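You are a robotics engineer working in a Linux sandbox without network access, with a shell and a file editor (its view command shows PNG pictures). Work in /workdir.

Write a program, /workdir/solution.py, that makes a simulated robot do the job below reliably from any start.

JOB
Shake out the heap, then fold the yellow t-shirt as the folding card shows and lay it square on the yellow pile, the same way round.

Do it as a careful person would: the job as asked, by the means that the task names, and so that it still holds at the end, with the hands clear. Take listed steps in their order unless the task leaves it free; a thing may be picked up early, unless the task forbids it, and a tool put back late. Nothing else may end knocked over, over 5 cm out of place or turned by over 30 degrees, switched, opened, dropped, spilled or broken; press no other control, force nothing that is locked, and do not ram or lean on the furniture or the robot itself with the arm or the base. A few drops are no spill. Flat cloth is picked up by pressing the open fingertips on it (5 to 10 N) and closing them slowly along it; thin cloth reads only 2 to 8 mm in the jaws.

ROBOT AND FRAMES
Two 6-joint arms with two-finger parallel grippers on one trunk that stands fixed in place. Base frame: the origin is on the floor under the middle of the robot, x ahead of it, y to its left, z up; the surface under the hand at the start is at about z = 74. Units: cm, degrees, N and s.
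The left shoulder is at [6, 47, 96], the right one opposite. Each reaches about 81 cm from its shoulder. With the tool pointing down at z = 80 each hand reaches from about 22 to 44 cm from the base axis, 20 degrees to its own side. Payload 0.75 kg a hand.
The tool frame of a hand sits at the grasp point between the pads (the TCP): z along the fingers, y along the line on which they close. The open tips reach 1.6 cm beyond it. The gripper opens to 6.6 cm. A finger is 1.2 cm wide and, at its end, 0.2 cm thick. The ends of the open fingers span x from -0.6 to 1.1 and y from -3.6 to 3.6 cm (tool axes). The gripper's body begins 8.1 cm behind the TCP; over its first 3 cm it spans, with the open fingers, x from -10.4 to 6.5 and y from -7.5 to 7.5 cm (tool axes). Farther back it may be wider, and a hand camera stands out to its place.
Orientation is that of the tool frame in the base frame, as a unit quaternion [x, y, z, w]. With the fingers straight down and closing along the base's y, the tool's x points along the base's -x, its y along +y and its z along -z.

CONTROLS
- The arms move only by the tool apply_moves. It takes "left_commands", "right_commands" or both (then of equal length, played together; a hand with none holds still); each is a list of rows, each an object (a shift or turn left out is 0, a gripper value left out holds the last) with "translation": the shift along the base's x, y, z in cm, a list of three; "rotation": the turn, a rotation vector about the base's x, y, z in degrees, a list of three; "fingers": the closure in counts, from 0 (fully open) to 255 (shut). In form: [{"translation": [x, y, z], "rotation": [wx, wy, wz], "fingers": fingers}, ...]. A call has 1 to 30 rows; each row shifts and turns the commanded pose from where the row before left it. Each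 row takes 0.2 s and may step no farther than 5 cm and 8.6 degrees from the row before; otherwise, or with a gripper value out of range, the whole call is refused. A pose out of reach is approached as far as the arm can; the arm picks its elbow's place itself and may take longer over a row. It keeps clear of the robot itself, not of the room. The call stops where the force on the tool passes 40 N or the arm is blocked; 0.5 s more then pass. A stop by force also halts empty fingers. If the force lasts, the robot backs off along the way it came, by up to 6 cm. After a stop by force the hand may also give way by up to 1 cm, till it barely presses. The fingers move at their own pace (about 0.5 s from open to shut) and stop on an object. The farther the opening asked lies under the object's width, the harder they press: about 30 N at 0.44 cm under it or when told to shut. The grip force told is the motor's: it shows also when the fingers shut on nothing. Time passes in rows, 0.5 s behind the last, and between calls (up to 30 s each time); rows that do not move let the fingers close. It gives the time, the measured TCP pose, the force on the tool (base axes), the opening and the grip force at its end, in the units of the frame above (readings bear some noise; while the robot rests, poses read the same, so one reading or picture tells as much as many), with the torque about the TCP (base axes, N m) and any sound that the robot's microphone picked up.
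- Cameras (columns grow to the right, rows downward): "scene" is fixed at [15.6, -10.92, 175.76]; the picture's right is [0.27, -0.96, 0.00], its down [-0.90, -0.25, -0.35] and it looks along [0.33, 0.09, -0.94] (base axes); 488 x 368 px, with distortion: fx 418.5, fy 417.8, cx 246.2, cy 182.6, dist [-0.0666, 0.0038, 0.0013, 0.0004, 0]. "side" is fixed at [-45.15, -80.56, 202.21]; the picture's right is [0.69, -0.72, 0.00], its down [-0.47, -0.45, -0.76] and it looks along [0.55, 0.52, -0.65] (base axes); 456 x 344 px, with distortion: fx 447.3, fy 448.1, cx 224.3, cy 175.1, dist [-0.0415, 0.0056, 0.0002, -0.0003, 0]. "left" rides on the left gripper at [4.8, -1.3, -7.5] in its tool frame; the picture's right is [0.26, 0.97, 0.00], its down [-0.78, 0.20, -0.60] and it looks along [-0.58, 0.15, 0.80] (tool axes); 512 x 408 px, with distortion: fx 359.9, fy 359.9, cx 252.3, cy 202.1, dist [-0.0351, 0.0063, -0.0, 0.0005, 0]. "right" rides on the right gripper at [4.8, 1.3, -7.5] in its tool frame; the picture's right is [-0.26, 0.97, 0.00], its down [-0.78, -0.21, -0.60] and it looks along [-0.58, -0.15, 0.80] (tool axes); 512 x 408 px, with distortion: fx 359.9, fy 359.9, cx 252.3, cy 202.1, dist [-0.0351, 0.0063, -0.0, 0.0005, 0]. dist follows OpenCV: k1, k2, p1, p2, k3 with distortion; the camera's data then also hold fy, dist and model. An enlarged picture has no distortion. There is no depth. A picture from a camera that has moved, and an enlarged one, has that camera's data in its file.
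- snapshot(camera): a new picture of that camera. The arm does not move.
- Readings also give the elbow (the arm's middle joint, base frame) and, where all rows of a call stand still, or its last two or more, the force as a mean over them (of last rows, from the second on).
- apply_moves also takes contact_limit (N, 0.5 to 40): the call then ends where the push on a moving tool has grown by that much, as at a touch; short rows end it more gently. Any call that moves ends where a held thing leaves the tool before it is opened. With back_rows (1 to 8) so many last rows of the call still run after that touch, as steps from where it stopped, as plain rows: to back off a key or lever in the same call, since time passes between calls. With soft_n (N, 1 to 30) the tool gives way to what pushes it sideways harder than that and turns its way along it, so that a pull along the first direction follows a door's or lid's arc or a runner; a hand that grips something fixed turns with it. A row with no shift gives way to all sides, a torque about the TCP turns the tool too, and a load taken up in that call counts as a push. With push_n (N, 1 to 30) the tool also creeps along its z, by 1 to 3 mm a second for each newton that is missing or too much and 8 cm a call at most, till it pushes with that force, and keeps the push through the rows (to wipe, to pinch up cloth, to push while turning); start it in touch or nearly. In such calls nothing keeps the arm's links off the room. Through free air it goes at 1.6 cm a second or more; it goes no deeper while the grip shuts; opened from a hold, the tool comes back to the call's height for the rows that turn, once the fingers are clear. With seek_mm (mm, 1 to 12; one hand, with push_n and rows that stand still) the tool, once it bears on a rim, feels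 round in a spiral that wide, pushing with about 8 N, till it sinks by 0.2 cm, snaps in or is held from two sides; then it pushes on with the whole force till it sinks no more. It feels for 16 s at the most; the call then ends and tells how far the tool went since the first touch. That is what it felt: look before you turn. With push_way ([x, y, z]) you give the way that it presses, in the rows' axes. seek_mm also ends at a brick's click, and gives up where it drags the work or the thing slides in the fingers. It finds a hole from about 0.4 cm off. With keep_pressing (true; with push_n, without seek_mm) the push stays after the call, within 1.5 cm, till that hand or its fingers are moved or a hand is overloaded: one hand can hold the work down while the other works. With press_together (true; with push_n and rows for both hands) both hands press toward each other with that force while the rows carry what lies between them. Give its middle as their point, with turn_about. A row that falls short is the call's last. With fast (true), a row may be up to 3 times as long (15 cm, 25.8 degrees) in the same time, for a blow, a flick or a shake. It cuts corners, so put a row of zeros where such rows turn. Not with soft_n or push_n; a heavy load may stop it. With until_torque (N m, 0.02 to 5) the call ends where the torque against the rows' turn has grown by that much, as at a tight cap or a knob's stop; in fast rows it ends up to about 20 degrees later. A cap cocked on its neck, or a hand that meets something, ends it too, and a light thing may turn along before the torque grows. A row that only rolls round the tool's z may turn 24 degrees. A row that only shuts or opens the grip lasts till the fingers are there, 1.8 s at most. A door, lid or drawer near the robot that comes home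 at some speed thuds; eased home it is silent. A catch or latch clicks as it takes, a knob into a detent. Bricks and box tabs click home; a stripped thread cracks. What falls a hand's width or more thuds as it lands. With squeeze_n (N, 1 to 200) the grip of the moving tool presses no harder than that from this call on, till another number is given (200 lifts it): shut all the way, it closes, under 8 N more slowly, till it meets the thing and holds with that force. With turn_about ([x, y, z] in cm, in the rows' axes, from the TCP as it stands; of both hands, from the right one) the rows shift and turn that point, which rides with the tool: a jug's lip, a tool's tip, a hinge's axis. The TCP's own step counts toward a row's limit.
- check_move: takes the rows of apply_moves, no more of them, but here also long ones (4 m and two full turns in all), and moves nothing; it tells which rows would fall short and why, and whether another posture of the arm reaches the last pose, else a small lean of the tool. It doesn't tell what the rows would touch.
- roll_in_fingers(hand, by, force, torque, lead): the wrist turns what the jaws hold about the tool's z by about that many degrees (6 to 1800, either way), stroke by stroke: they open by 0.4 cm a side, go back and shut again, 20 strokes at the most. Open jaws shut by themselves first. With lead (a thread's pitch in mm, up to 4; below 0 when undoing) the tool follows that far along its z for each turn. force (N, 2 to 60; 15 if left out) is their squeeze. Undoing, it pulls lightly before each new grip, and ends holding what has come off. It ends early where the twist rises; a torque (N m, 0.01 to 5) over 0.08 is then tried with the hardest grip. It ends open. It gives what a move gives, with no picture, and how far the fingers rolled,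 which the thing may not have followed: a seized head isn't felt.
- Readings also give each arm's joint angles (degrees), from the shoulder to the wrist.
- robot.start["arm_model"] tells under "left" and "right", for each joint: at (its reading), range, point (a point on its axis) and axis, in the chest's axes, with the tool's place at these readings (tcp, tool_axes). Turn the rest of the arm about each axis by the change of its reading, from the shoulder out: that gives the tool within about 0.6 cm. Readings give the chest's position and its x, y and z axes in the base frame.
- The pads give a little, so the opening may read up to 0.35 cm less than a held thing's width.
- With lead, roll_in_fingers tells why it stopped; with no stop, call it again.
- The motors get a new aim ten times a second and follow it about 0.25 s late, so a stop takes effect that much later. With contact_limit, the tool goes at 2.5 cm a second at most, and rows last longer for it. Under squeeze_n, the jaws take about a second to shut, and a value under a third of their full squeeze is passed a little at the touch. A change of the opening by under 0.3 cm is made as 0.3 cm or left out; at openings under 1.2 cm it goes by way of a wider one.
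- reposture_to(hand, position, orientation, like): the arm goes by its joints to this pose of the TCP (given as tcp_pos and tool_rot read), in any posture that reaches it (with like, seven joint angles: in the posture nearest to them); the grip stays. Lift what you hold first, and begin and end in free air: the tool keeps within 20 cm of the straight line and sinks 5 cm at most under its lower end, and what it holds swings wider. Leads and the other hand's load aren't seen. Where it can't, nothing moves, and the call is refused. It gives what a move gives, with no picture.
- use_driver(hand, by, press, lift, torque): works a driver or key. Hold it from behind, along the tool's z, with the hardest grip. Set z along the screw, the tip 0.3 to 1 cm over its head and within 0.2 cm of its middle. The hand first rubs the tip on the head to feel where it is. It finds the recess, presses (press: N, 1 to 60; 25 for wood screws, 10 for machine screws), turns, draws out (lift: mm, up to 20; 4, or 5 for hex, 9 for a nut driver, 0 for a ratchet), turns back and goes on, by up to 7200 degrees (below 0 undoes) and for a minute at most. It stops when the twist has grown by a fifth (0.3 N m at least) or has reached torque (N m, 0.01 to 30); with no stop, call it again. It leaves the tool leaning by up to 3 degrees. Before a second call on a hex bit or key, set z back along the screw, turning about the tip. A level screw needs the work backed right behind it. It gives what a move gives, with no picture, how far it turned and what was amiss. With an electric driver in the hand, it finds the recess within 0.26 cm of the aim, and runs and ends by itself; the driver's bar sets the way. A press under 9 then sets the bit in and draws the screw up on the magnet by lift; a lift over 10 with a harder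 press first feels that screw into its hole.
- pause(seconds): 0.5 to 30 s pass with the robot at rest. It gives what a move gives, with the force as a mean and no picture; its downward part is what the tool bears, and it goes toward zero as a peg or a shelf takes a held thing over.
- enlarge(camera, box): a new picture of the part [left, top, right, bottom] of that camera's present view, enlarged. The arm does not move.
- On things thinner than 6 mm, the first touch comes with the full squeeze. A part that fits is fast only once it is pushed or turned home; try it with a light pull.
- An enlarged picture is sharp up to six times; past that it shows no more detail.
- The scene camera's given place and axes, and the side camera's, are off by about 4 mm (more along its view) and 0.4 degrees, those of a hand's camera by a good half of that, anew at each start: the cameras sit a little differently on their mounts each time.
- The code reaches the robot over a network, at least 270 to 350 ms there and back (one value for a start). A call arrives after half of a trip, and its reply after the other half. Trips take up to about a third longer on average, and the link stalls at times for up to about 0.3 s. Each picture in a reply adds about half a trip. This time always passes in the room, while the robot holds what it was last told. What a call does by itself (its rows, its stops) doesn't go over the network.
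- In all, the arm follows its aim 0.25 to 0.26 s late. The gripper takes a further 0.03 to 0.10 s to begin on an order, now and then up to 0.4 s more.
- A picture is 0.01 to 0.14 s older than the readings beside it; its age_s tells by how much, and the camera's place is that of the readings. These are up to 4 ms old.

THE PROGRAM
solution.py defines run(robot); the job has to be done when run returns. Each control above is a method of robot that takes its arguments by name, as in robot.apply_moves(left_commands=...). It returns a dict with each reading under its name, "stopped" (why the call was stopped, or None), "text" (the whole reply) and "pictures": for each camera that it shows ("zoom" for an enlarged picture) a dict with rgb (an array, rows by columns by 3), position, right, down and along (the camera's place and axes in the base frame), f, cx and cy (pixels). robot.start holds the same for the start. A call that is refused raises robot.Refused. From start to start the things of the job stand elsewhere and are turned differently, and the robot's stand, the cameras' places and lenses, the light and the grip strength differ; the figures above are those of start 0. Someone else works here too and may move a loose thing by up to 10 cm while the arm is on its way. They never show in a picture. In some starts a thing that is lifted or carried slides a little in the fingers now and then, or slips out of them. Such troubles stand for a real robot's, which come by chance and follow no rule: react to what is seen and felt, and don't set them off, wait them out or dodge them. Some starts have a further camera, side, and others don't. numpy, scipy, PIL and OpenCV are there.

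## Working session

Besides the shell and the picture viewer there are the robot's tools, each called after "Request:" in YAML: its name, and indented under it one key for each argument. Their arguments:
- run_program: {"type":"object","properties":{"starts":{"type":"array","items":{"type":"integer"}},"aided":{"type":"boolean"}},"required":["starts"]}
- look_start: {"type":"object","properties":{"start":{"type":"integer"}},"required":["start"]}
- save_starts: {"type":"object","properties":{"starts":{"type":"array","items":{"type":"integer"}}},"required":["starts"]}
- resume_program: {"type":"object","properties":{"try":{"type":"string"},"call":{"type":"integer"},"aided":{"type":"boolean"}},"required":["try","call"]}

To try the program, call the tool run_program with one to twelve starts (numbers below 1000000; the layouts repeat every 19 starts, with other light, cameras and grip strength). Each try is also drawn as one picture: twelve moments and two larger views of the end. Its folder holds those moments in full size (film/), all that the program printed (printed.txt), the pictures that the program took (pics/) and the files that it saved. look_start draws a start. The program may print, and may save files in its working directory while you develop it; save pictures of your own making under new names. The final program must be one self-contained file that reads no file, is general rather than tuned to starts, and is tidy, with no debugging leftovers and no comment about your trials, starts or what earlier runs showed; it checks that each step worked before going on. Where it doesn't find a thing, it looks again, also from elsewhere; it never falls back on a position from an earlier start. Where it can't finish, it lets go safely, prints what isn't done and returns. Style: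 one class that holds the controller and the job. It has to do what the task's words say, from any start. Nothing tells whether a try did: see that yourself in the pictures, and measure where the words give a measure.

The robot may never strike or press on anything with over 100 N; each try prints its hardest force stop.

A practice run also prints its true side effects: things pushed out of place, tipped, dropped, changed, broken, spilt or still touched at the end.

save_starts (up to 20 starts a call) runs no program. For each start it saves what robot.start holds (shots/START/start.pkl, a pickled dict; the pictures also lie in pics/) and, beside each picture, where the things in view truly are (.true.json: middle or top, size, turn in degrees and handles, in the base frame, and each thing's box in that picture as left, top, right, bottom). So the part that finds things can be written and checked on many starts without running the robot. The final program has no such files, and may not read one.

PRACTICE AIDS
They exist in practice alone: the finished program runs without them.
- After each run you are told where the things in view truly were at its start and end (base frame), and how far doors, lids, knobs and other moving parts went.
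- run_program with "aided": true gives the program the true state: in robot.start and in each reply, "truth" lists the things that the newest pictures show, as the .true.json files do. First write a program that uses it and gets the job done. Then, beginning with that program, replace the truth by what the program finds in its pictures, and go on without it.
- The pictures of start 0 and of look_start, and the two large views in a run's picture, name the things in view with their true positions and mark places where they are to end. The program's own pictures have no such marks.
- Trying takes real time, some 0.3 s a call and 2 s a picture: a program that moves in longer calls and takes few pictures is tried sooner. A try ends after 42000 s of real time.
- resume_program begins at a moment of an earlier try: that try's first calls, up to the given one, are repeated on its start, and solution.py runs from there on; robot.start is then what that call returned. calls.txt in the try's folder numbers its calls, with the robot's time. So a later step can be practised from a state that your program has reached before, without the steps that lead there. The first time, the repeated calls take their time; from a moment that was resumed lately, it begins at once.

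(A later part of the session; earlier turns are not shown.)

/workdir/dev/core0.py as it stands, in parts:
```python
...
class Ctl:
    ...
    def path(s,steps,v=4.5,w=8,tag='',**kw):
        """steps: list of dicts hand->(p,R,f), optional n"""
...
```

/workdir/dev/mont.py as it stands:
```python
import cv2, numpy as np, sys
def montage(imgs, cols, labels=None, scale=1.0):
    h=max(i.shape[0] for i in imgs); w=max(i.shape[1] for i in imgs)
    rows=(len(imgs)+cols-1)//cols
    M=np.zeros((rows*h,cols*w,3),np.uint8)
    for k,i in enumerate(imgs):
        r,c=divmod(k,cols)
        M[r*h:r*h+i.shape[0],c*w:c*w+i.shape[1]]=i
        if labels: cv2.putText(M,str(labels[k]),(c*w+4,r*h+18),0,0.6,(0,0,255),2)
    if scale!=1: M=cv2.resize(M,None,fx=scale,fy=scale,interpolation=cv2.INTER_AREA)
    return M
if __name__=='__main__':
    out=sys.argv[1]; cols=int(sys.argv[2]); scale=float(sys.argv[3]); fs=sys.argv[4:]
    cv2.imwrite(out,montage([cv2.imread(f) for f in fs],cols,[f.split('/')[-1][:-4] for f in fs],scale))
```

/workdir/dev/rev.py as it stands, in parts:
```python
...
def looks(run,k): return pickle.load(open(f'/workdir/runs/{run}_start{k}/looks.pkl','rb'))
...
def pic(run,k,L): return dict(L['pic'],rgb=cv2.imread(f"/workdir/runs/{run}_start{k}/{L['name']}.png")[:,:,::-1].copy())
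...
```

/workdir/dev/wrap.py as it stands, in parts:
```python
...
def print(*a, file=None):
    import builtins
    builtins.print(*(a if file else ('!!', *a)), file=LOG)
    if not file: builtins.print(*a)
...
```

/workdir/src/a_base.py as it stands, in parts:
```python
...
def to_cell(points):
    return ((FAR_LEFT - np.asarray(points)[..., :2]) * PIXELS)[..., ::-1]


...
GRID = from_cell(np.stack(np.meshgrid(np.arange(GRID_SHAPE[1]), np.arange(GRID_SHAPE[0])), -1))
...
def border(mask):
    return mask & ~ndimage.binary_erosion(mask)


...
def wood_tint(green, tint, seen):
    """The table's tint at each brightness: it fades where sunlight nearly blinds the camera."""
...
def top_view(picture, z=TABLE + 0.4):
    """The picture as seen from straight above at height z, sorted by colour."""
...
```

View /workdir/tmp/a.png

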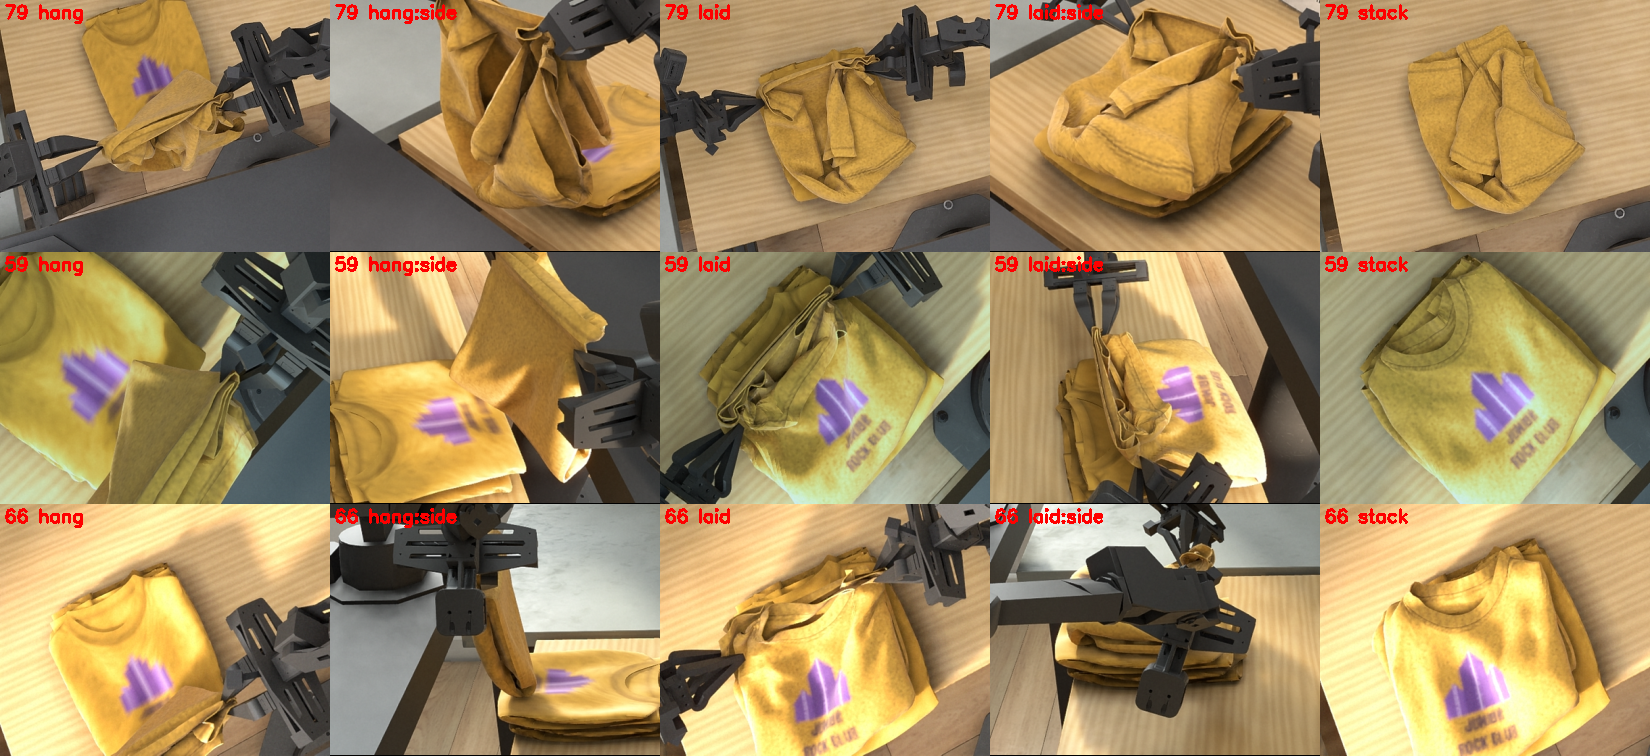

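```bash
cd /workdir; cat tmp/sum.py; python tmp/sum.py 046 | cut -c1-260
```

```text
import sys,re,glob
run=sys.argv[1]
short={'take_loose_corner':'L','hang_and_trail':'T','hang_and_drape':'D','spread_out':'S','turn_over':'F','fold_far_side':'far','fold_hem':'hem','stack':'stack','clear_pile':'clear','lay_aside':'aside'}
for k in sorted(int(p.split('start')[-1]) for p in glob.glob(f'/workdir/runs/{run}_start*')):
    out=[]
    for l in open(f'/workdir/runs/{run}_start{k}/log.txt'):
        w=l.split()
        if l.startswith('==') and w[1] in short: out.append(short[w[1]])
        elif l.startswith('  ready'): out[-1]+='+' if w[1]=='True' else '-'
        elif l.startswith('  widths'): out.append('('+re.search(r'\[(.*?)\]',l).group(1).replace(' ','')+')')
        elif l.startswith('  push'): out.append('p')
        elif l.startswith('!! A step'): out.append('!!'+l.split(':')[1].strip()+'\n     ')
        elif l.startswith('## DONE'): out.append(l.strip()+'\n     ')
        elif l.startswith('!!') and 'EXPECT' not in l: out.append(l.strip())
    print(k,f'[{k%19}]',' '.join(out))
59 [2] L (0.7) T (0.31) D (0.31) S F (0.36,0.2)- F (0.22,0.25)- !!the shirt stays rumpled.
      L (0.45) T (0.22) D (0.28) S F (0.28,0.39)+ F (0.28,0.48)+ far (0.2,0.42) hem (0.62,0.64) p p stack (0.34,0.78) (0.5) p ## DONE wall 7198 pile off 1.3
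      !! TIME UP
66 [9] L (0.73) T (0.23) D (0.34) S p F (0.31,0.23)- F (0.18,0.21)+ far (0.23,0.36) hem (0.34,0.34) p p stack (0.68,0.83) !!the shirt does not lie square on the pile.
      p p p p ## DONE wall 4077 pile off 1.8
     
73 [16] L (0.47) aside (0.55) T (0.47) D (0.3) S F (0.23,0.25)- F (0.2,0.23)- !!the shirt stays rumpled.
      L (0.42) T (0.65) D (0.28) S F (0.3,0.5)+ F (0.38,0.23)+ far (0.2,0.4) hem (0.35,0.4) p stack (0.65,0.7) p ## DONE wall 7136 pile off 0.6
      !! TIME UP
74 [17] L (0.48) T (0.35) D (0.38) S F (0.48,0.22)+ F (0.29,0.26)+ far (0.19,0.26) hem (0.32,0.77) p stack (0.83,0.83) p ## DONE wall 4367 pile off 0.9
     
75 [18] L (0.42) T (0.4) D (0.4) S F (0.29,0.22)- F (0.4,0.24)+ far (0.37,0.44) hem (0.4,0.75) p p stack (0.84,0.48) p ## DONE wall 4720 pile off 2.1
     
79 [3] L (0.47) T (0.29) D (0.34) S p F !!a move was stopped (stopped in row 11 (left hand)
      L (0.34) T (0.26) D (0.41) T (0.22) D (0.34) S F (0.23,0.36)+ far (0.43,0.37) hem (0.35,0.48) p stack (0.62,0.72) !!the shirt does not lie smooth and face up on the pile.
      clear (0.22) aside L (0.43) T !! TIME UP
80 [4] L (0.7) T (0.32) D (0.41) S F (0.49,0.27)- F (0.38,0.31)- !!the shirt stays rumpled.
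      L (0.34) T (0.32) D (0.23) S (0.65) T (0.49) D (0.22) S (0.23) S (0.34) !!the shirt did not come to lie open.
      aside !! TIME UP
84 [8] L (0.72) T (0.62) D (0.36) S F (0.32,0.22)+ F (0.32,0.22)+ F (0.24,0.24)+ F (0.22,0.24)+ far (0.3,0.22) hem (0.36,0.32) p p stack (0.84,0.86) !!the shirt slipped from the fingers.
      aside clear (0.4) aside p p L (0.24) T (0.32) D (0.32) S !! TIME UP
86 [10] L (0.61) T (0.65) D (0.4) S F (0.25,0.29)+ F (0.36,0.25)+ far (0.4,0.32) hem (0.4,0.4) p p stack (0.65,0.83) p p ## DONE wall 4321 pile off 5.1
     
87 [11] L (0.69) T (0.59) D (0.4) S p F (0.23,0.23)+ F (0.36,0.25)+ F (0.23,0.27)- F (0.19,0.23)+ !!the shirt did not come to lie flat.
      L (0.32) T (0.21) D (0.32) S F (0.25,0.27)+ F (0.19,0.25)+ F (0.46,0.25)+ F (0.23,0.29) !! TIME UP
88 [12] L (0.55) aside (0.62) T (0.75) D (0.22) S (0.18) S !!a hand did not get where it was sent.
      aside L (0.73) T (0.55) D (0.42) S (0.22) S (0.62) T (0.31) D (0.2) S !!a hand did not get where it was sent.
      aside L (0.35) T (0.7) D !! TIME UP
90 [14] L (0.65) T (0.34) D (0.31) S p F (0.17,0.24)- F (0.17,0.24)+ far (0.31,0.34) hem (0.82,0.71) p p stack (0.34,0.71) (0.27) (0.2) !!the fingers did not catch the cloth.
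      aside L (0.37) T (0.44) D (0.34) S (0.37) T T !! TIME UP
```

```bash
cd /workdir; for s in 84 87; do echo "--- $s"; grep -E "^(==|!!|##)|ready|line|down gap|plan|widths" runs/046_start$s/log.txt | cut -c1-220 | grep -v "== hang\|== take" | head -70; done
```

```text
--- 84
== survey call 0 wall 0 t 0.0
== calibrate call 2 wall 5 t 2.2
## attempt 0
== shake_out call 50 wall 100 t 69.8
  widths [0.72] {'right': [-0.0, 0.5]} gap 67.9
  widths [0.62] {'left': [0.2, -0.1]} gap 43.6
  widths [0.36] {'right': [0.3, 0.3]} gap 25.6
== spread_out call 69 wall 1314 t 130.2
  plan [38.5, -25.8, -90.0] [7.2, 69.2]
== make_room call 79 wall 1788 t 156.2
== lay_face_down call 79 wall 1788 t 156.2
== turn_over call 79 wall 1788 t 156.2
  widths [0.32, 0.22] {'left': [0.3, -0.4], 'right': [0.1, -0.4]} gap 39.2
  plan [38.5, -25.8, -90.0] [7.2, 69.2]
  down gap 42.5 {'left': [-3.9, -33.6], 'right': [-6.8, 8.8]} frame [36.8, -25.8, -89.6] misfit [0.1, 0.3, 0.7, 1.4, -0.2, 0.1]
  ready True flip 1 area 1313 purple 1.0 misfit [0.2, 0.5, 0.8, 1.4, -0.6, -0.3] [36.7, -25.8, -89.8] truth [[16.3, -35.4], [-2.5, -33.4], [3.8, 1.5], [25.8, 2.4]]
== turn_over call 91 wall 2260 t 187.5
  widths [0.32, 0.22] {'left': [0.2, -0.2], 'right': [-0.2, 0.2]} gap 40.3
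  plan [38.5, -25.8, -90.0] [7.2, 69.2]
  down gap 42.8 {'left': [-3.9, -34.5], 'right': [-7.4, 8.2]} frame [38.6, -26.5, -88.3] misfit [0.2, 0.4, 0.9, 1.6, -0.3, -0.8]
  ready True flip 2 area 1310 purple 0.0 misfit [0.3, 0.5, 0.7, 2.3, -0.6, -0.6] [38.2, -26.3, -89.3] truth [[-2.5, -33.8], [15.2, -35.2], [25.4, 2.0], [2.6, 1.6]]
  line -1 [10.0, 10.4] 1.8 {}
== turn_over call 103 wall 2651 t 219.6
  widths [0.24, 0.24] {'left': [0.5, -0.4], 'right': [-0.0, -0.0]} gap 40.6
  plan [38.5, -25.8, -90.0] [7.2, 69.2]
  down gap 42.7 {'left': [-4.0, -33.5], 'right': [-6.8, 9.1]} frame [36.6, -25.8, -92.0] misfit [0.2, 0.4, 0.6, 1.1, -0.3, 0.5]
  ready True flip 3 area 1303 purple 1.0 misfit [0.3, 0.6, 0.8, 1.3, -0.4, 0.4] [36.5, -25.8, -92.2] truth [[15.0, -35.4], [-2.8, -32.4], [4.8, 1.0], [26.0, 1.3]]
== turn_over call 115 wall 3077 t 251.5
  widths [0.22, 0.24] {'left': [0.5, -0.1], 'right': [0.1, -0.2]} gap 40.4
  plan [38.5, -25.8, -90.0] [7.2, 69.2]
  down gap 43.3 {'left': [-3.7, -34.7], 'right': [-7.5, 8.5]} frame [38.3, -26.4, -89.5] misfit [0.2, 0.3, 0.6, 1.0, -0.1, -0.0]
  ready True flip 4 area 1282 purple 0.0 misfit [0.2, 0.5, 0.6, 1.5, -0.3, 0.2] [38.0, -26.3, -90.2] truth [[-3.0, -33.6], [14.8, -35.3], [25.9, 1.0], [3.1, 2.1]]
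  line -1 [10.1, 8.7] 0.8 {}
== fold_far_side call 128 wall 3437 t 283.2
  line -1 [10.1, 8.7] 0.8 {}
  widths [0.3, 0.22] {'left': [0.5, -0.1], 'right': [0.3, -0.0]} gap 34.1
  line 1 [11.4, 11.6] 0.6 {'left': [7.3, -34.0], 'right': [2.1, 0.6]}
  line 1 [10.1, 11.7] 0.2 {}
== fold_hem call 137 wall 3677 t 303.3
  widths [0.36, 0.32] {'left': [0.4, -0.4], 'right': [0.1, 0.8]} gap 15.3
== fetch_pile call 147 wall 4270 t 327.0
== stack call 155 wall 4336 t 346.3
  widths [0.84, 0.86] {'left': [-0.1, -0.5], 'right': [0.4, 0.1]} gap 13.6
!! EXPECT the shirt slipped from the fingers
!! A step went wrong: the shirt slipped from the fingers.
== lay_aside call 160 wall 4814 t 367.6
## attempt 1
== clear_pile call 167 wall 5097 t 384.2
  widths [0.4] {'left': [-0.4, -0.7]} gap 67.3
== lay_aside call 171 wall 5427 t 394.0
== return_pile call 175 wall 5641 t 403.8
== shake_out call 183 wall 5685 t 426.7
  widths [0.24] {'right': [-0.0, 0.1]} gap 97.5
  widths [0.32] {'left': [-0.2, -0.0]} gap 50.1
  widths [0.32] {'right': [0.2, -0.4]} gap 32.5
== spread_out call 202 wall 6758 t 479.9
  plan [38.5, -25.8, -90.0] [7.2, 69.2]
!! TIME UP
== end call 211 wall 7222 t 504.4
--- 87
== survey call 0 wall 0 t 0.0
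== calibrate call 2 wall 4 t 2.3
## attempt 0
== shake_out call 54 wall 100 t 64.3
  widths [0.69] {'right': [0.2, 0.2]} gap 75.3
  widths [0.59] {'left': [-0.1, -0.1]} gap 44.5
  widths [0.4] {'right': [0.3, 0.2]} gap 27.6
== spread_out call 73 wall 1351 t 127.2
  plan [38.5, -31.5, -90.0] [1.5, 70.4]
== make_room call 83 wall 1863 t 153.8
== lay_face_down call 87 wall 1877 t 163.3
== turn_over call 87 wall 1877 t 163.3
  widths [0.23, 0.23] {'left': [0.4, -0.6], 'right': [0.3, -0.3]} gap 39.1
  plan [38.5, -29.0, -90.0] [4.0, 69.4]
  down gap 41.9 {'left': [-3.9, -32.1], 'right': [-7.0, 9.7]} frame [38.9, -27.6, -87.1] misfit [0.2, 0.3, 0.6, 1.0, -1.4, 0.4]
  ready True flip 1 area 1418 purple 8.1 misfit [0.3, 0.7, 0.9, 1.1, -1.1, 0.1] [39.3, -28.3, -85.8] truth [[14.8, -34.0], [-2.5, -32.0], [1.0, 3.5], [25.1, 1.0]]
== turn_over call 99 wall 2314 t 194.4
  widths [0.36, 0.25] {'left': [0.6, -0.2], 'right': [0.3, -0.4]} gap 39.9
  plan [38.5, -29.0, -90.0] [4.0, 69.4]
  down gap 42.1 {'left': [-3.6, -33.9], 'right': [-6.9, 8.1]} frame [38.2, -29.2, -86.9] misfit [0.2, 0.4, 0.8, 1.5, -0.7, 0.2]
  ready True flip 2 area 1379 purple 0.0 misfit [0.4, 0.7, 0.9, 1.7, -0.8, 0.1] [38.3, -29.5, -86.9] truth [[-2.8, -34.0], [12.8, -34.1], [25.9, 0.0], [2.8, 1.6]]
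  line -1 [11.3, 13.1] 3.4 {}
== turn_over call 111 wall 2740 t 225.4
  widths [0.23, 0.27] {'left': [0.7, -0.1], 'right': [0.2, -0.3]} gap 39.8
  plan [38.5, -29.0, -90.0] [4.0, 69.4]
  down gap 42.5 {'left': [-4.1, -32.2], 'right': [-6.3, 10.2]} frame [37.3, -27.4, -95.7] misfit [0.5, 1.1, 2.0, 2.8, -1.7, -0.4]
  ready False flip 3 area 1316 purple 5.8 misfit [0.6, 1.3, 1.6, 2.4, -1.4, -0.8] [38.2, -28.1, -93.2] truth [[13.0, -34.5], [-5.0, -33.1], [3.9, 2.1], [25.4, -1.0]]
== turn_over call 123 wall 3191 t 257.3
  widths [0.19, 0.23] {'left': [0.5, -0.3], 'right': [0.1, -0.6]} gap 38.4
  plan [38.5, -29.0, -90.0] [4.0, 69.4]
  down gap 42.6 {'left': [-4.0, -35.4], 'right': [-7.1, 7.1]} frame [39.0, -30.5, -91.4] misfit [0.1, 0.2, 0.4, 0.7, -0.1, 0.1]
  ready True flip 4 area 1328 purple 0.0 misfit [0.3, 0.5, 0.7, 1.4, -0.4, 0.4] [38.6, -30.7, -92.2] truth [[-5.5, -34.1], [13.8, -35.2], [25.8, 0.9], [2.7, -0.2]]
  line -1 [10.9, 9.6] 1.6 {}
!! A step went wrong: the shirt did not come to lie flat.
## attempt 1
== shake_out call 143 wall 3588 t 302.8
  widths [0.32] {'right': [0.2, 0.1]} gap 106.2
  widths [0.21] {'left': [-0.2, -0.0]} gap 50.2
  widths [0.32] {'right': [0.3, 0.2]} gap 25.5
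== spread_out call 162 wall 4773 t 356.9
  plan [38.5, -29.0, -90.0] [4.0, 69.4]
== make_room call 172 wall 5440 t 382.6
== lay_face_down call 172 wall 5440 t 382.6
== turn_over call 172 wall 5440 t 382.6
  widths [0.25, 0.27] {'left': [0.4, -0.5], 'right': [0.2, -0.4]} gap 38.6
  plan [38.5, -29.0, -90.0] [4.0, 69.4]
  down gap 41.9 {'left': [-3.9, -32.1], 'right': [-6.6, 9.6]} frame [38.4, -27.7, -91.1] misfit [0.2, 0.9, 1.5, 2.3, -0.9, -0.5]
  ready True flip 1 area 1431 purple 7.4 misfit [0.3, 0.9, 1.2, 2.1, -1.1, -0.6] [39.1, -27.9, -89.5] truth [[14.8, -34.3], [-4.0, -31.9], [2.5, 3.6], [25.7, -0.8]]
== turn_over call 184 wall 5918 t 414.7
  widths [0.19, 0.25] {'left': [0.5, -0.2], 'right': [0.4, -0.7]} gap 39.1
  plan [38.5, -29.0, -90.0] [4.0, 69.4]
  down gap 42.2 {'left': [-4.1, -34.6], 'right': [-6.6, 7.6]} frame [40.7, -29.5, -88.5] misfit [0.4, 0.8, 1.2, 1.6, -0.3, -1.0]
  ready True flip 2 area 1408 purple 0.0 misfit [0.3, 0.5, 0.9, 1.5, -0.8, -0.3] [39.8, -29.6, -90.3] truth [[-4.6, -33.1], [13.8, -35.2], [25.6, 2.4], [1.1, 0.9]]
  line -1 [14.1, 9.9] 2.8 {}
== turn_over call 196 wall 6481 t 445.7
  widths [0.46, 0.25] {'left': [0.3, -0.5], 'right': [0.3, -0.4]} gap 41.3
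  plan [38.5, -29.0, -90.0] [4.0, 69.4]
  down gap 42.6 {'left': [-4.1, -32.2], 'right': [-6.6, 10.3]} frame [38.9, -26.7, -87.2] misfit [0.3, 0.5, 0.6, 0.9, 0.1, 0.7]
  ready True flip 3 area 1417 purple 7.8 misfit [0.3, 0.5, 0.8, 1.4, 0.2, 0.3] [39.3, -27.2, -86.1] truth [[15.0, -35.1], [-3.2, -32.6], [2.2, 3.6], [25.5, 1.0]]
== turn_over call 208 wall 7057 t 481.2
  widths [0.23, 0.29] {'left': [0.3, -0.1], 'right': [0.3, -0.6]} gap 41.4
  plan [38.5, -29.0, -90.0] [4.0, 69.4]
!! TIME UP
== end call 213 wall 7208 t 497.7
```

```bash
cd /workdir; cat dev/rev.py; cat dev/off.py; ls runs/046_start87 | tr '\n' ' '; grep -n "look v" runs/046_start87/log.txt | cut -c1-60; grep -n "look v" runs/046_start84/log.txt | cut -c1-60
```

```text
"""Review helpers: python dev/rev.py RUN pattern [starts...] -> tmp/a.png"""
import sys,pickle,glob,os,re; sys.path.insert(0,'/workdir/dev')
from mont import montage
exec(open('/workdir/src/a_base.py').read())
def looks(run,k): return pickle.load(open(f'/workdir/runs/{run}_start{k}/looks.pkl','rb'))
def starts(run): return sorted(int(p.split('start')[-1]) for p in glob.glob(f'/workdir/runs/{run}_start*'))
def pic(run,k,L): return dict(L['pic'],rgb=cv2.imread(f"/workdir/runs/{run}_start{k}/{L['name']}.png")[:,:,::-1].copy())
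def zpic(path): return dict(pickle.load(open(path[:-4]+'.pkl','rb')),rgb=cv2.imread(path)[:,:,::-1].copy())
def ortho(p,box,px=5,z=TABLE+.4):
    x1,x0,y1,y0=box; X,Y=np.meshgrid(np.arange(x1,x0,-1/px),np.arange(y1,y0,-1/px),indexing='ij')
    uv=project(p,np.dstack([X,Y,np.full(X.shape,z)])).astype(np.float32)
    return cv2.remap(p['rgb'],uv[...,0],uv[...,1],cv2.INTER_CUBIC)[:,:,::-1].copy(),lambda q:np.round((np.array([y1,x1])-np.asarray(q,float)[...,1::-1])*px).astype(np.int32)
def draw(run,k,L,box=(75,15,25,-55),px=4,rim=True,outline=True):
    o,c=ortho(pic(run,k,L),box,px)
    if rim:
        for q in c(L['rim'])[::2]:
            if 0<=q[0]<o.shape[1] and 0<=q[1]<o.shape[0]: o[q[1],q[0]]=(255,0,0)
    if outline and L['frame'] is not None and re.search('lay_face|fold|turn_over',L['name']):
        lo=-10.1 if re.search('fold|turn',L['name']) else -99; hi=10.1 if re.search('far|hem',L['name']) else 99
        cv2.polylines(o,[c(place(np.clip(OUTLINE,(lo,-99),(hi,99)),L['frame']))],True,(0,255,0),1)
    if L['T']:
        for p,col in zip(L['T']['own_corners'],[(0,160,0),(0,90,0),(255,255,0),(0,120,255)]): cv2.circle(o,tuple(c(p).tolist()),4,col,1)
    for g,op in L['grips']: cv2.line(o,*(tuple(c(g[:2]+s*op/2*heading(g[5]+90)).tolist()) for s in(1,-1)),(0,0,255),2)
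    for g in L['held'].values(): cv2.drawMarker(o,tuple(c(g).tolist()),(255,255,255),cv2.MARKER_CROSS,8)
    return o
if __name__=='__main__':
    run,pat=sys.argv[1:3]; ks=[int(a) for a in sys.argv[3:]] or starts(run); ims=[];lab=[]
    for k in ks:
        for L in looks(run,k):
            if re.search(pat,L['name']): ims.append(draw(run,k,L,px=float(os.environ.get('PX',4)))); lab.append(f"{k} {L['name'][:3]} {L['name'][4:][-9:]}")
    cv2.imwrite('/workdir/tmp/a.png',montage(ims,int(os.environ.get('COLS',6)),lab,1)); print(len(ims))
"""Offline: rebuild the controller's state at a saved look. f=restore(run,k,name)"""
import sys; sys.path.insert(0,'/workdir/dev')
from rev import *
exec(open('/workdir/src/b_job.py').read())
def restore(run,k,name):
    L=[L for L in looks(run,k) if re.search(name,L['name'])][0] if isinstance(name,str) else name
    st=pickle.load(open(f'/workdir/shots/{k if k<38 else k%19}/start.pkl','rb'))
    class R: start=st
    f=ShirtFolder(R); all_=pickle.load(open(f'/workdir/runs/{run}_start{k}/states.pkl','rb'))
    f.__dict__.update(all_[L['call']]); f.free=np.unpackbits(all_['free']).reshape(GRID_SHAPE)>0
    if f.edge: f.obstacles=GRID[grow(shrink(~f.free,1.0),1.0)&(GRID[...,0]>f.edge+4)]
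    sc=pic(run,k,L); f.snapshot=lambda c: sc
    f.look(); f.L=L; f.all=all_
    return f
calls.txt film film.png log.txt looks.pkl pics printed.txt solution.py states.pkl v01_survey.png v02_take_loose_corner.png v03_hang_and_trail.png v04_hang_and_drape.png v05_take_side.png v06_spread_out.png v07_shake_out.png v08_make_room.png v09_turn_over.png v10_turn_over.png v11_turn_over.png v12_turn_over.png v13_turn_over.png v14_turn_over.png v15_turn_over.png v16_turn_over.png v17_take_loose_corner.png v18_hang_and_trail.png v19_hang_and_drape.png v20_take_side.png v21_spread_out.png v22_shake_out.png v23_turn_over.png v24_turn_over.png v25_turn_over.png v26_turn_over.png v27_turn_over.png v28_turn_over.png 6:  look v01_survey 2 T [[48.3, -16.5, 74.1], [44.0, -11.0, 
13:  look v02_take_loose_corner 55 T [[48.3, -16.5, 74.1], [
30:  look v03_hang_and_trail 61 T [[38.4, -1.7, 75.5], [44.7
47:  look v04_hang_and_drape 67 T [[30.3, 5.3, 76.4], [37.8,
54:  look v05_take_side 71 T [[30.2, 5.4, 76.3], [37.8, -11.
81:  look v06_spread_out 80 T [[26.4, 0.6, 75.0], [49.7, 5.9
86:  look v07_shake_out 83 T [[25.6, -0.6, 76.5], [49.4, 6.0
95:  look v08_make_room 87 T [[25.6, -0.6, 76.5], [49.4, 6.0
119:  look v09_turn_over 94 T [[51.9, 6.8, 75.7], [27.1, 3.6
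133:  look v10_turn_over 99 T [[51.6, 6.7, 75.5], [34.5, 3.4
157:  look v11_turn_over 106 T [[27.7, 3.7, 80.3], [49.3, 5.
171:  look v12_turn_over 111 T [[33.6, 4.3, 75.8], [49.2, 5.
196:  look v13_turn_over 118 T [[52.9, 5.6, 74.8], [28.9, 5.
210:  look v14_turn_over 123 T [[53.1, 5.7, 74.5], [35.1, 5.
234:  look v15_turn_over 130 T [[25.2, 4.5, 80.1], [54.3, 4.
248:  look v16_turn_over 135 T [[34.4, 3.6, 75.6], [53.7, 3.
271:  look v17_take_loose_corner 144 T [[34.4, 3.6, 75.6], [
288:  look v18_hang_and_trail 150 T [[44.0, 8.7, 74.7], [33.
305:  look v19_hang_and_drape 156 T [[31.8, 7.2, 77.0], [45.
312:  look v20_take_side 160 T [[31.7, 7.2, 77.0], [45.8, -1
339:  look v21_spread_out 169 T [[27.3, 3.5, 75.1], [49.6, 4
344:  look v22_shake_out 172 T [[24.4, 2.5, 76.5], [49.7, 4.
369:  look v23_turn_over 179 T [[53.4, 6.4, 75.3], [26.2, 4.
383:  look v24_turn_over 184 T [[53.6, 6.5, 74.8], [34.8, 3.
407:  look v25_turn_over 191 T [[25.8, 4.1, 79.8], [54.3, 5.
421:  look v26_turn_over 196 T [[35.4, 3.5, 75.0], [53.8, 5.
446:  look v27_turn_over 203 T [[52.0, 9.0, 74.2], [26.1, 5.
460:  look v28_turn_over 208 T [[51.9, 8.9, 74.2], [33.9, 5.
6:  look v01_survey 2 T [[36.0, -12.1, 74.1], [32.9, -5.9, 7
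13:  look v02_take_loose_corner 51 T [[36.0, -12.1, 74.1], [
30:  look v03_hang_and_trail 57 T [[40.5, 2.9, 74.2], [40.8,
47:  look v04_hang_and_drape 63 T [[32.0, 10.9, 76.4], [41.8
54:  look v05_take_side 67 T [[31.9, 11.0, 76.3], [41.9, -11
81:  look v06_spread_out 76 T [[28.0, 6.7, 75.0], [50.4, 10.
86:  look v07_shake_out 79 T [[27.6, 5.0, 77.3], [50.4, 10.2
111:  look v08_turn_over 86 T [[53.2, 9.7, 74.4], [26.8, 7.2
125:  look v09_turn_over 91 T [[52.9, 9.6, 74.4], [34.1, 7.6
149:  look v10_turn_over 98 T [[27.5, 8.8, 79.0], [53.2, 9.2
163:  look v11_turn_over 103 T [[35.2, 7.5, 74.6], [52.9, 9.
188:  look v12_turn_over 110 T [[53.2, 9.1, 74.2], [26.7, 7.
202:  look v13_turn_over 115 T [[52.9, 9.0, 74.2], [35.0, 6.
226:  look v14_turn_over 122 T [[26.8, 7.6, 79.6], [53.2, 9.
240:  look v15_turn_over 127 T [[35.2, 7.3, 74.6], [53.0, 9.
256:  look v16_fold_far_side 132 T [[35.4, 7.8, 74.6], [46.3
267:  look v17_fold_far_side 136 T [[35.2, 7.8, 74.6], [43.3
281:  look v18_fold_hem 141 T [[35.5, 22.2, 94.6], [44.8, 21
295:  look v19_fold_hem 146 T [[36.6, -12.0, 75.6], [45.7, -
305:  look v20_fetch_pile 151 T [[36.6, -12.0, 75.6], [45.7,
313:  look v21_fetch_pile 155 T [[36.6, -12.0, 75.6], [45.7,
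351:  look v22_clear_pile 168 T [[30.0, -7.4, 74.2], [37.2, 
367:  look v23_clear_pile 175 T [[39.3, -28.5, 74.2], [44.0,
376:  look v24_return_pile 179 T [[39.3, -28.5, 74.2], [44.0
384:  look v25_return_pile 183 T [[39.3, -28.5, 74.2], [44.0
387:  look v26_take_loose_corner 184 T [[39.3, -28.5, 74.2],
404:  look v27_hang_and_trail 190 T [[41.2, -40.4, 85.2], [3
421:  look v28_hang_and_drape 196 T [[30.5, -38.0, 74.4], [4
428:  look v29_take_side 200 T [[30.5, -37.9, 74.5], [42.4, 
455:  look v30_spread_out 209 T [[53.2, -32.3, 74.2], [56.7,
```

```bash
cd /workdir; PX=4.5 COLS=5 python dev/rev.py 046 'v(09|1[0-6]|2[3-8])_turn' 87 && cp tmp/a.png tmp/b.png && PX=4.5 COLS=4 python dev/rev.py 046 'turn' 84 && cp tmp/a.png tmp/c.png
```

```text
14
10
```

View /workdir/tmp/b.png

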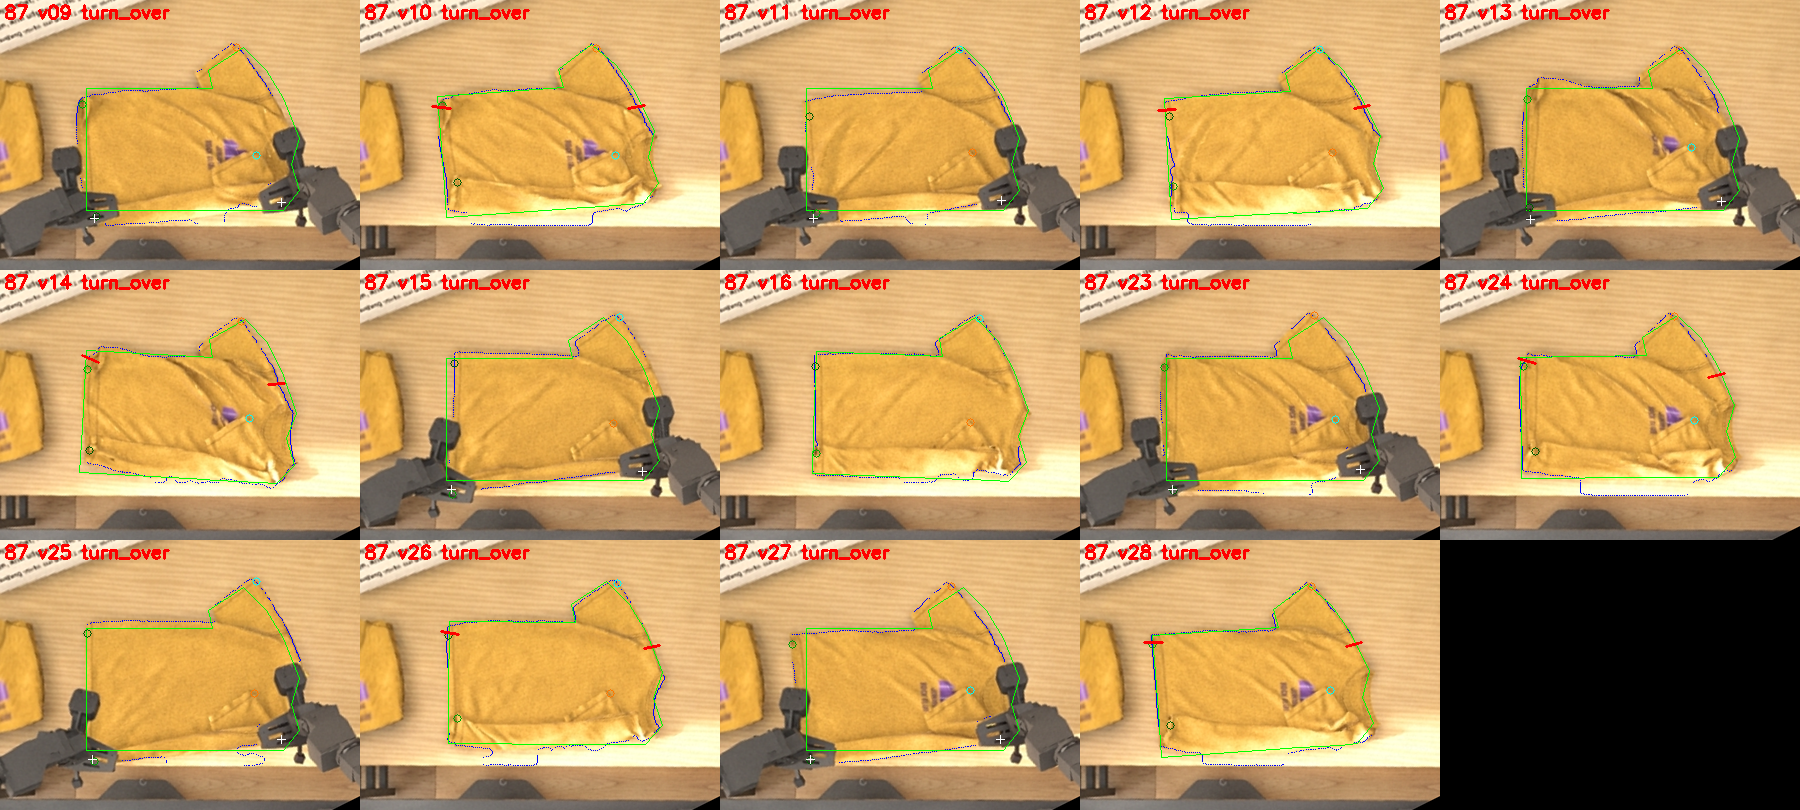

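```bash
cd /workdir; cat tmp/reg2.py; cat > tmp/sun1.py <<'E'
import sys; sys.path.insert(0,'/workdir/dev')
from rev import *
run,k=sys.argv[1],int(sys.argv[2]); ims=[];lab=[]
for nm in sys.argv[3:]:
    L=[L for L in looks(run,k) if L['name'].startswith(nm)][0]; p=pic(run,k,L); v=top_view(p)
    red, green, blue = np.moveaxis(cv2.GaussianBlur(v.rgb.astype(np.float32), (0, 0), 0.9) + 2, -1, 0)
    tint=np.log(green/blue); ex=tint-wood_tint(green,tint,v.seen); white = max(np.percentile(green[v.seen], 99.9), 215)
    r0,c0=to_cell([48,12])[::-1].astype(int); r1,c1=to_cell([20,-48])[::-1].astype(int); S=np.s_[r0:r1,c0:c1]
    up=lambda a: cv2.resize(np.ascontiguousarray(a),None,fx=2,fy=2,interpolation=cv2.INTER_NEAREST)
    g=lambda a,lo,hi: cv2.applyColorMap(np.clip((a[S]-lo)/(hi-lo)*255,0,255).astype(np.uint8),cv2.COLORMAP_TURBO)
    o=v.rgb[:,:,::-1].copy(); o[border(v.yellow)]=(255,0,0)
    ims+=[up(v.rgb[S][:,:,::-1]),up(o[S]),up(g(ex,-.1,.4)),up(g(green,200,260)),up(g(blue,100,260)),up(g(red,220,260))]; lab+=[nm,'mask','excess -.1...4','green 200-260','blue 100-260','red 220-260']
    print(nm,'white',white)
    for x in np.arange(34,22,-.6):
        r,c=to_cell([x,-12])[::-1].astype(int); print(round(x,1),np.round([red[r,c],green[r,c],blue[r,c]]),round(tint[r,c],2),round(ex[r,c],2),v.yellow[r,c])
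cv2.imwrite('/workdir/tmp/a.png',montage(ims,3,lab,1))
E
python tmp/sun1.py 046 87 v12 v26
```

```text
import sys,time; sys.path.insert(0,'/workdir/dev')
from rev import *
old={}; exec(open('/workdir/dev/a_base_v3e.py').read(),old)
res=[]
for run in sys.argv[1].split(','):
    for k in starts(run):
        for L in looks(run,k)[1::2]:
            p=pic(run,k,L); a=old['cloth_in'](old['top_view'](p)); t=time.process_time(); v=top_view(p); t=time.process_time()-t; b=cloth_in(v)
            a,b=(grow(shrink(m,1.5),2.5)&m for m in(a,b))
            res.append((int((a^b).sum()/25),run,k,L['name'],v.rgb,a,b))
print('time',t,np.percentile([r[0] for r in res],[50,75,90,95]))
res.sort(key=lambda r:-r[0]); ims=[];lab=[];cnt={}
for d,run,k,n,rgb,a,b in res:
    if k in(59,66,83) or cnt.get(k,0)>=2: continue
    cnt[k]=cnt.get(k,0)+1
    o=rgb[:,:,::-1].copy(); o[border(a)]=(0,0,255); o[border(b)]=(255,0,0); ims.append(o[80:350,100:630]); lab.append(f'{run} {k} {n[:3]} {d}')
    if len(ims)==12: break
cv2.imwrite('tmp/b.png',montage(ims,3,lab,1))
v12 white 256.84167
34.0 [233. 173.  75.] 0.84 0.43 True
33.4 [251. 190.  86.] 0.79 0.41 True
32.8 [250. 187.  83.] 0.81 0.43 True
32.2 [254. 191.  87.] 0.79 0.41 True
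31.6 [253. 192.  88.] 0.79 0.41 True
31.0 [251. 188.  83.] 0.81 0.43 True
30.4 [246. 182.  79.] 0.83 0.44 True
29.8 [248. 188.  84.] 0.81 0.42 True
29.2 [255. 210. 107.] 0.68 0.35 True
28.6 [257. 236. 136.] 0.55 0.23 True
28.0 [256. 243. 150.] 0.48 0.19 True
27.4 [256. 240. 158.] 0.42 0.11 True
26.8 [256. 243. 176.] 0.32 0.03 True
26.2 [256. 253. 196.] 0.26 0.03 True
25.6 [257. 256. 203.] 0.23 0.03 True
25.0 [236. 217. 166.] 0.27 -0.06 True
24.4 [177. 133.  90.] 0.39 0.03 False
23.8 [174. 128.  87.] 0.38 0.02 False
23.2 [174. 130.  91.] 0.36 -0.01 False
22.6 [171. 129.  91.] 0.35 -0.01 False
v26 white 256.93768
34.0 [238. 179.  81.] 0.79 0.39 True
33.4 [249. 188.  83.] 0.82 0.44 True
32.8 [249. 186.  83.] 0.81 0.42 True
32.2 [256. 196.  90.] 0.77 0.4 True
31.6 [253. 192.  88.] 0.78 0.41 True
31.0 [252. 197.  92.] 0.76 0.39 True
30.4 [256. 216. 111.] 0.66 0.34 True
29.8 [256. 230. 129.] 0.58 0.25 True
29.2 [256. 232. 135.] 0.54 0.22 True
28.6 [253. 222. 140.] 0.46 0.13 True
28.0 [255. 229. 162.] 0.35 0.02 True
27.4 [254. 241. 181.] 0.29 -0.01 True
26.8 [256. 256. 205.] 0.22 0.02 True
26.2 [257. 256. 220.] 0.15 -0.04 True
25.6 [257. 257. 221.] 0.15 -0.04 True
25.0 [236. 219. 174.] 0.23 -0.1 True
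24.4 [177. 134.  91.] 0.39 0.02 False
23.8 [174. 129.  89.] 0.37 0.0 False
23.2 [175. 131.  92.] 0.36 -0.02 False
22.6 [170. 130.  91.] 0.36 -0.01 False
```

View /workdir/tmp/a.png

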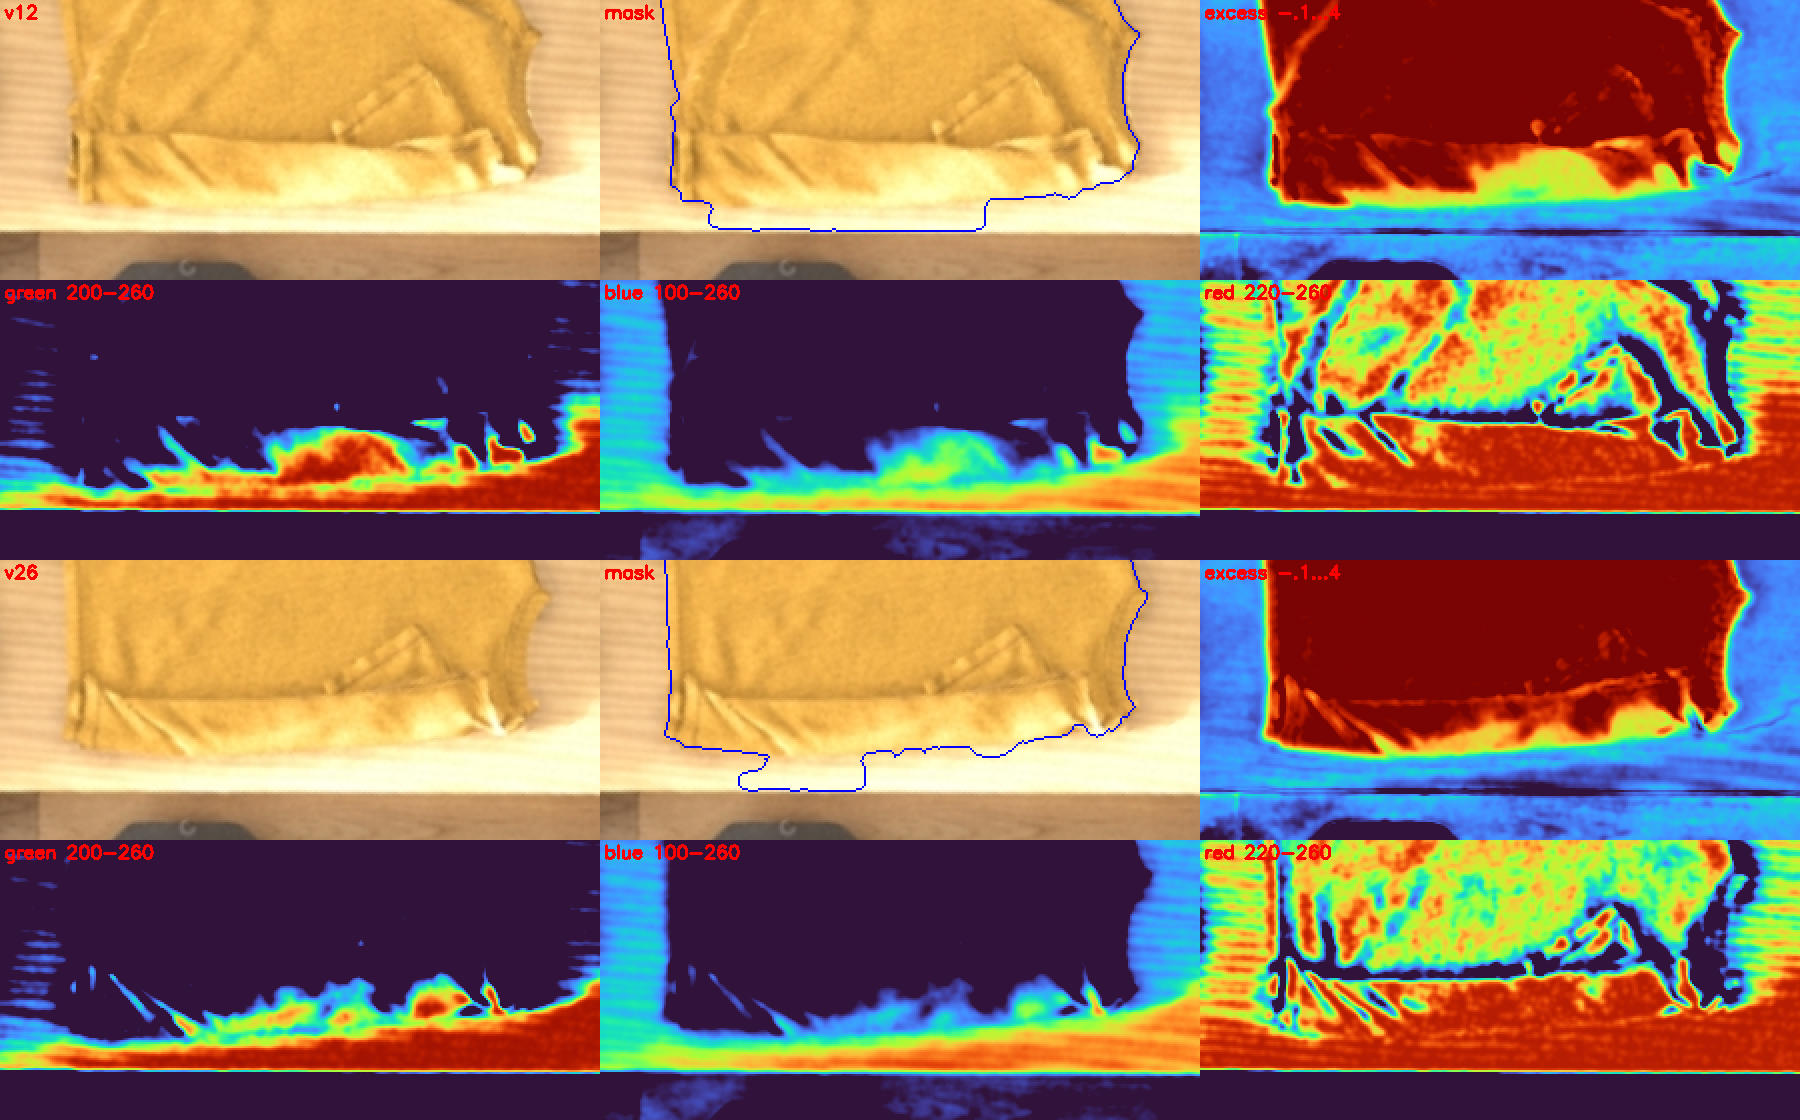

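```bash
cd /workdir; ls runs | sed 's/_.*//' | uniq -c | tr '\n' ' '; cat > tmp/sun2.py <<'E'
import sys; sys.path.insert(0,'/workdir/dev')
from rev import *
seen=set()
for d in sorted(glob.glob('/workdir/runs/0[2-4]*_start*'))[::-1]:
    run,k=d.split('/')[-1].split('_start'); k=int(k)
    if k in seen or not os.path.exists(d+'/looks.pkl'): continue
    Ls=looks(run,k)
    if not Ls or 'pic' not in Ls[0]: continue
    seen.add(k); L=Ls[0]; v=top_view(pic(run,k,L))
    red, green, blue = np.moveaxis(cv2.GaussianBlur(v.rgb.astype(np.float32), (0, 0), 0.9) + 2, -1, 0)
    zone=v.seen&(GRID[...,0]>20)&(GRID[...,0]<60)&(abs(GRID[...,1]+5)<45)
    white = max(np.percentile(green[v.seen], 99.9), 215)
    gl=zone&(green>max(white-14,224))
    if gl.sum()/25>25: print(run,k,len(Ls),'white',round(white),'glare cm2',gl.sum()//25,'blue pct',np.round(np.percentile(blue[gl],[10,50,90,99])),'table',np.round(np.median(v.rgb[zone&v.wood],0)))
print(len(seen))
E
python tmp/sun2.py
```

```text
      1 002       1 003       6 004       6 006       3 007      12 008       2 009      12 010       1 011      12 012      12 013       1 014       1 015       1 016       1 017       1 018       1 019       1 020       1 021       1 022       1 023       1 024       1 025       1 026       1 027       1 028       1 029       1 030       1 031       1 032       1 033       1 034       1 035       1 036       1 037       1 038      12 039      12 040      12 041      12 042      12 043      12 046 046 88 19 white 243 glare cm2 33 blue pct [225. 239. 245. 247.] table [181. 157. 117.]
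046 87 28 white 257 glare cm2 326 blue pct [189. 215. 228. 235.] table [236. 190. 133.]
046 80 23 white 257 glare cm2 41 blue pct [233. 249. 256. 257.] table [237. 196. 134.]
046 73 35 white 257 glare cm2 260 blue pct [133. 186. 238. 256.] table [253. 216. 149.]
046 66 31 white 257 glare cm2 680 blue pct [145. 179. 190. 223.] table [239. 193. 132.]
043 83 20 white 257 glare cm2 814 blue pct [182. 198. 220. 250.] table [199. 164. 118.]
043 71 28 white 253 glare cm2 243 blue pct [196. 207. 228. 241.] table [236. 202. 150.]
043 62 29 white 257 glare cm2 128 blue pct [162. 186. 252. 256.] table [224. 180. 128.]
043 58 28 white 257 glare cm2 200 blue pct [160. 185. 226. 247.] table [209. 175. 117.]
042 7 22 white 249 glare cm2 41 blue pct [210. 216. 233. 240.] table [210. 172. 124.]
042 56 24 white 254 glare cm2 99 blue pct [168. 201. 230. 251.] table [201. 156. 108.]
042 54 24 white 257 glare cm2 31 blue pct [239. 251. 255. 257.] table [235. 188. 129.]
042 50 28 white 257 glare cm2 595 blue pct [175. 181. 246. 256.] table [210. 173. 124.]
042 49 25 white 257 glare cm2 108 blue pct [123. 151. 178. 193.] table [228. 184. 128.]
042 47 27 white 250 glare cm2 72 blue pct [200. 222. 228. 235.] table [215. 182. 140.]
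041 31 30 white 236 glare cm2 48 blue pct [157. 181. 227. 232.] table [151. 123.  87.]
041 24 32 white 250 glare cm2 49 blue pct [148. 167. 185. 199.] table [181. 145.  99.]
041 23 25 white 250 glare cm2 29 blue pct [161. 203. 241. 249.] table [211. 172. 114.]
041 19 22 white 254 glare cm2 188 blue pct [179. 189. 199. 206.] table [208. 165. 114.]
040 35 20 white 257 glare cm2 586 blue pct [186. 197. 209. 255.] table [236. 195. 144.]
040 22 24 white 236 glare cm2 64 blue pct [163. 167. 170. 173.] table [245. 204. 143.]
039 8 18 white 257 glare cm2 29 blue pct [182. 190. 256. 257.] table [253. 220. 160.]
039 16 18 white 257 glare cm2 35 blue pct [183. 242. 256. 257.] table [240. 209. 153.]
039 1 22 white 257 glare cm2 153 blue pct [186. 189. 193. 196.] table [253. 225. 166.]
62
```

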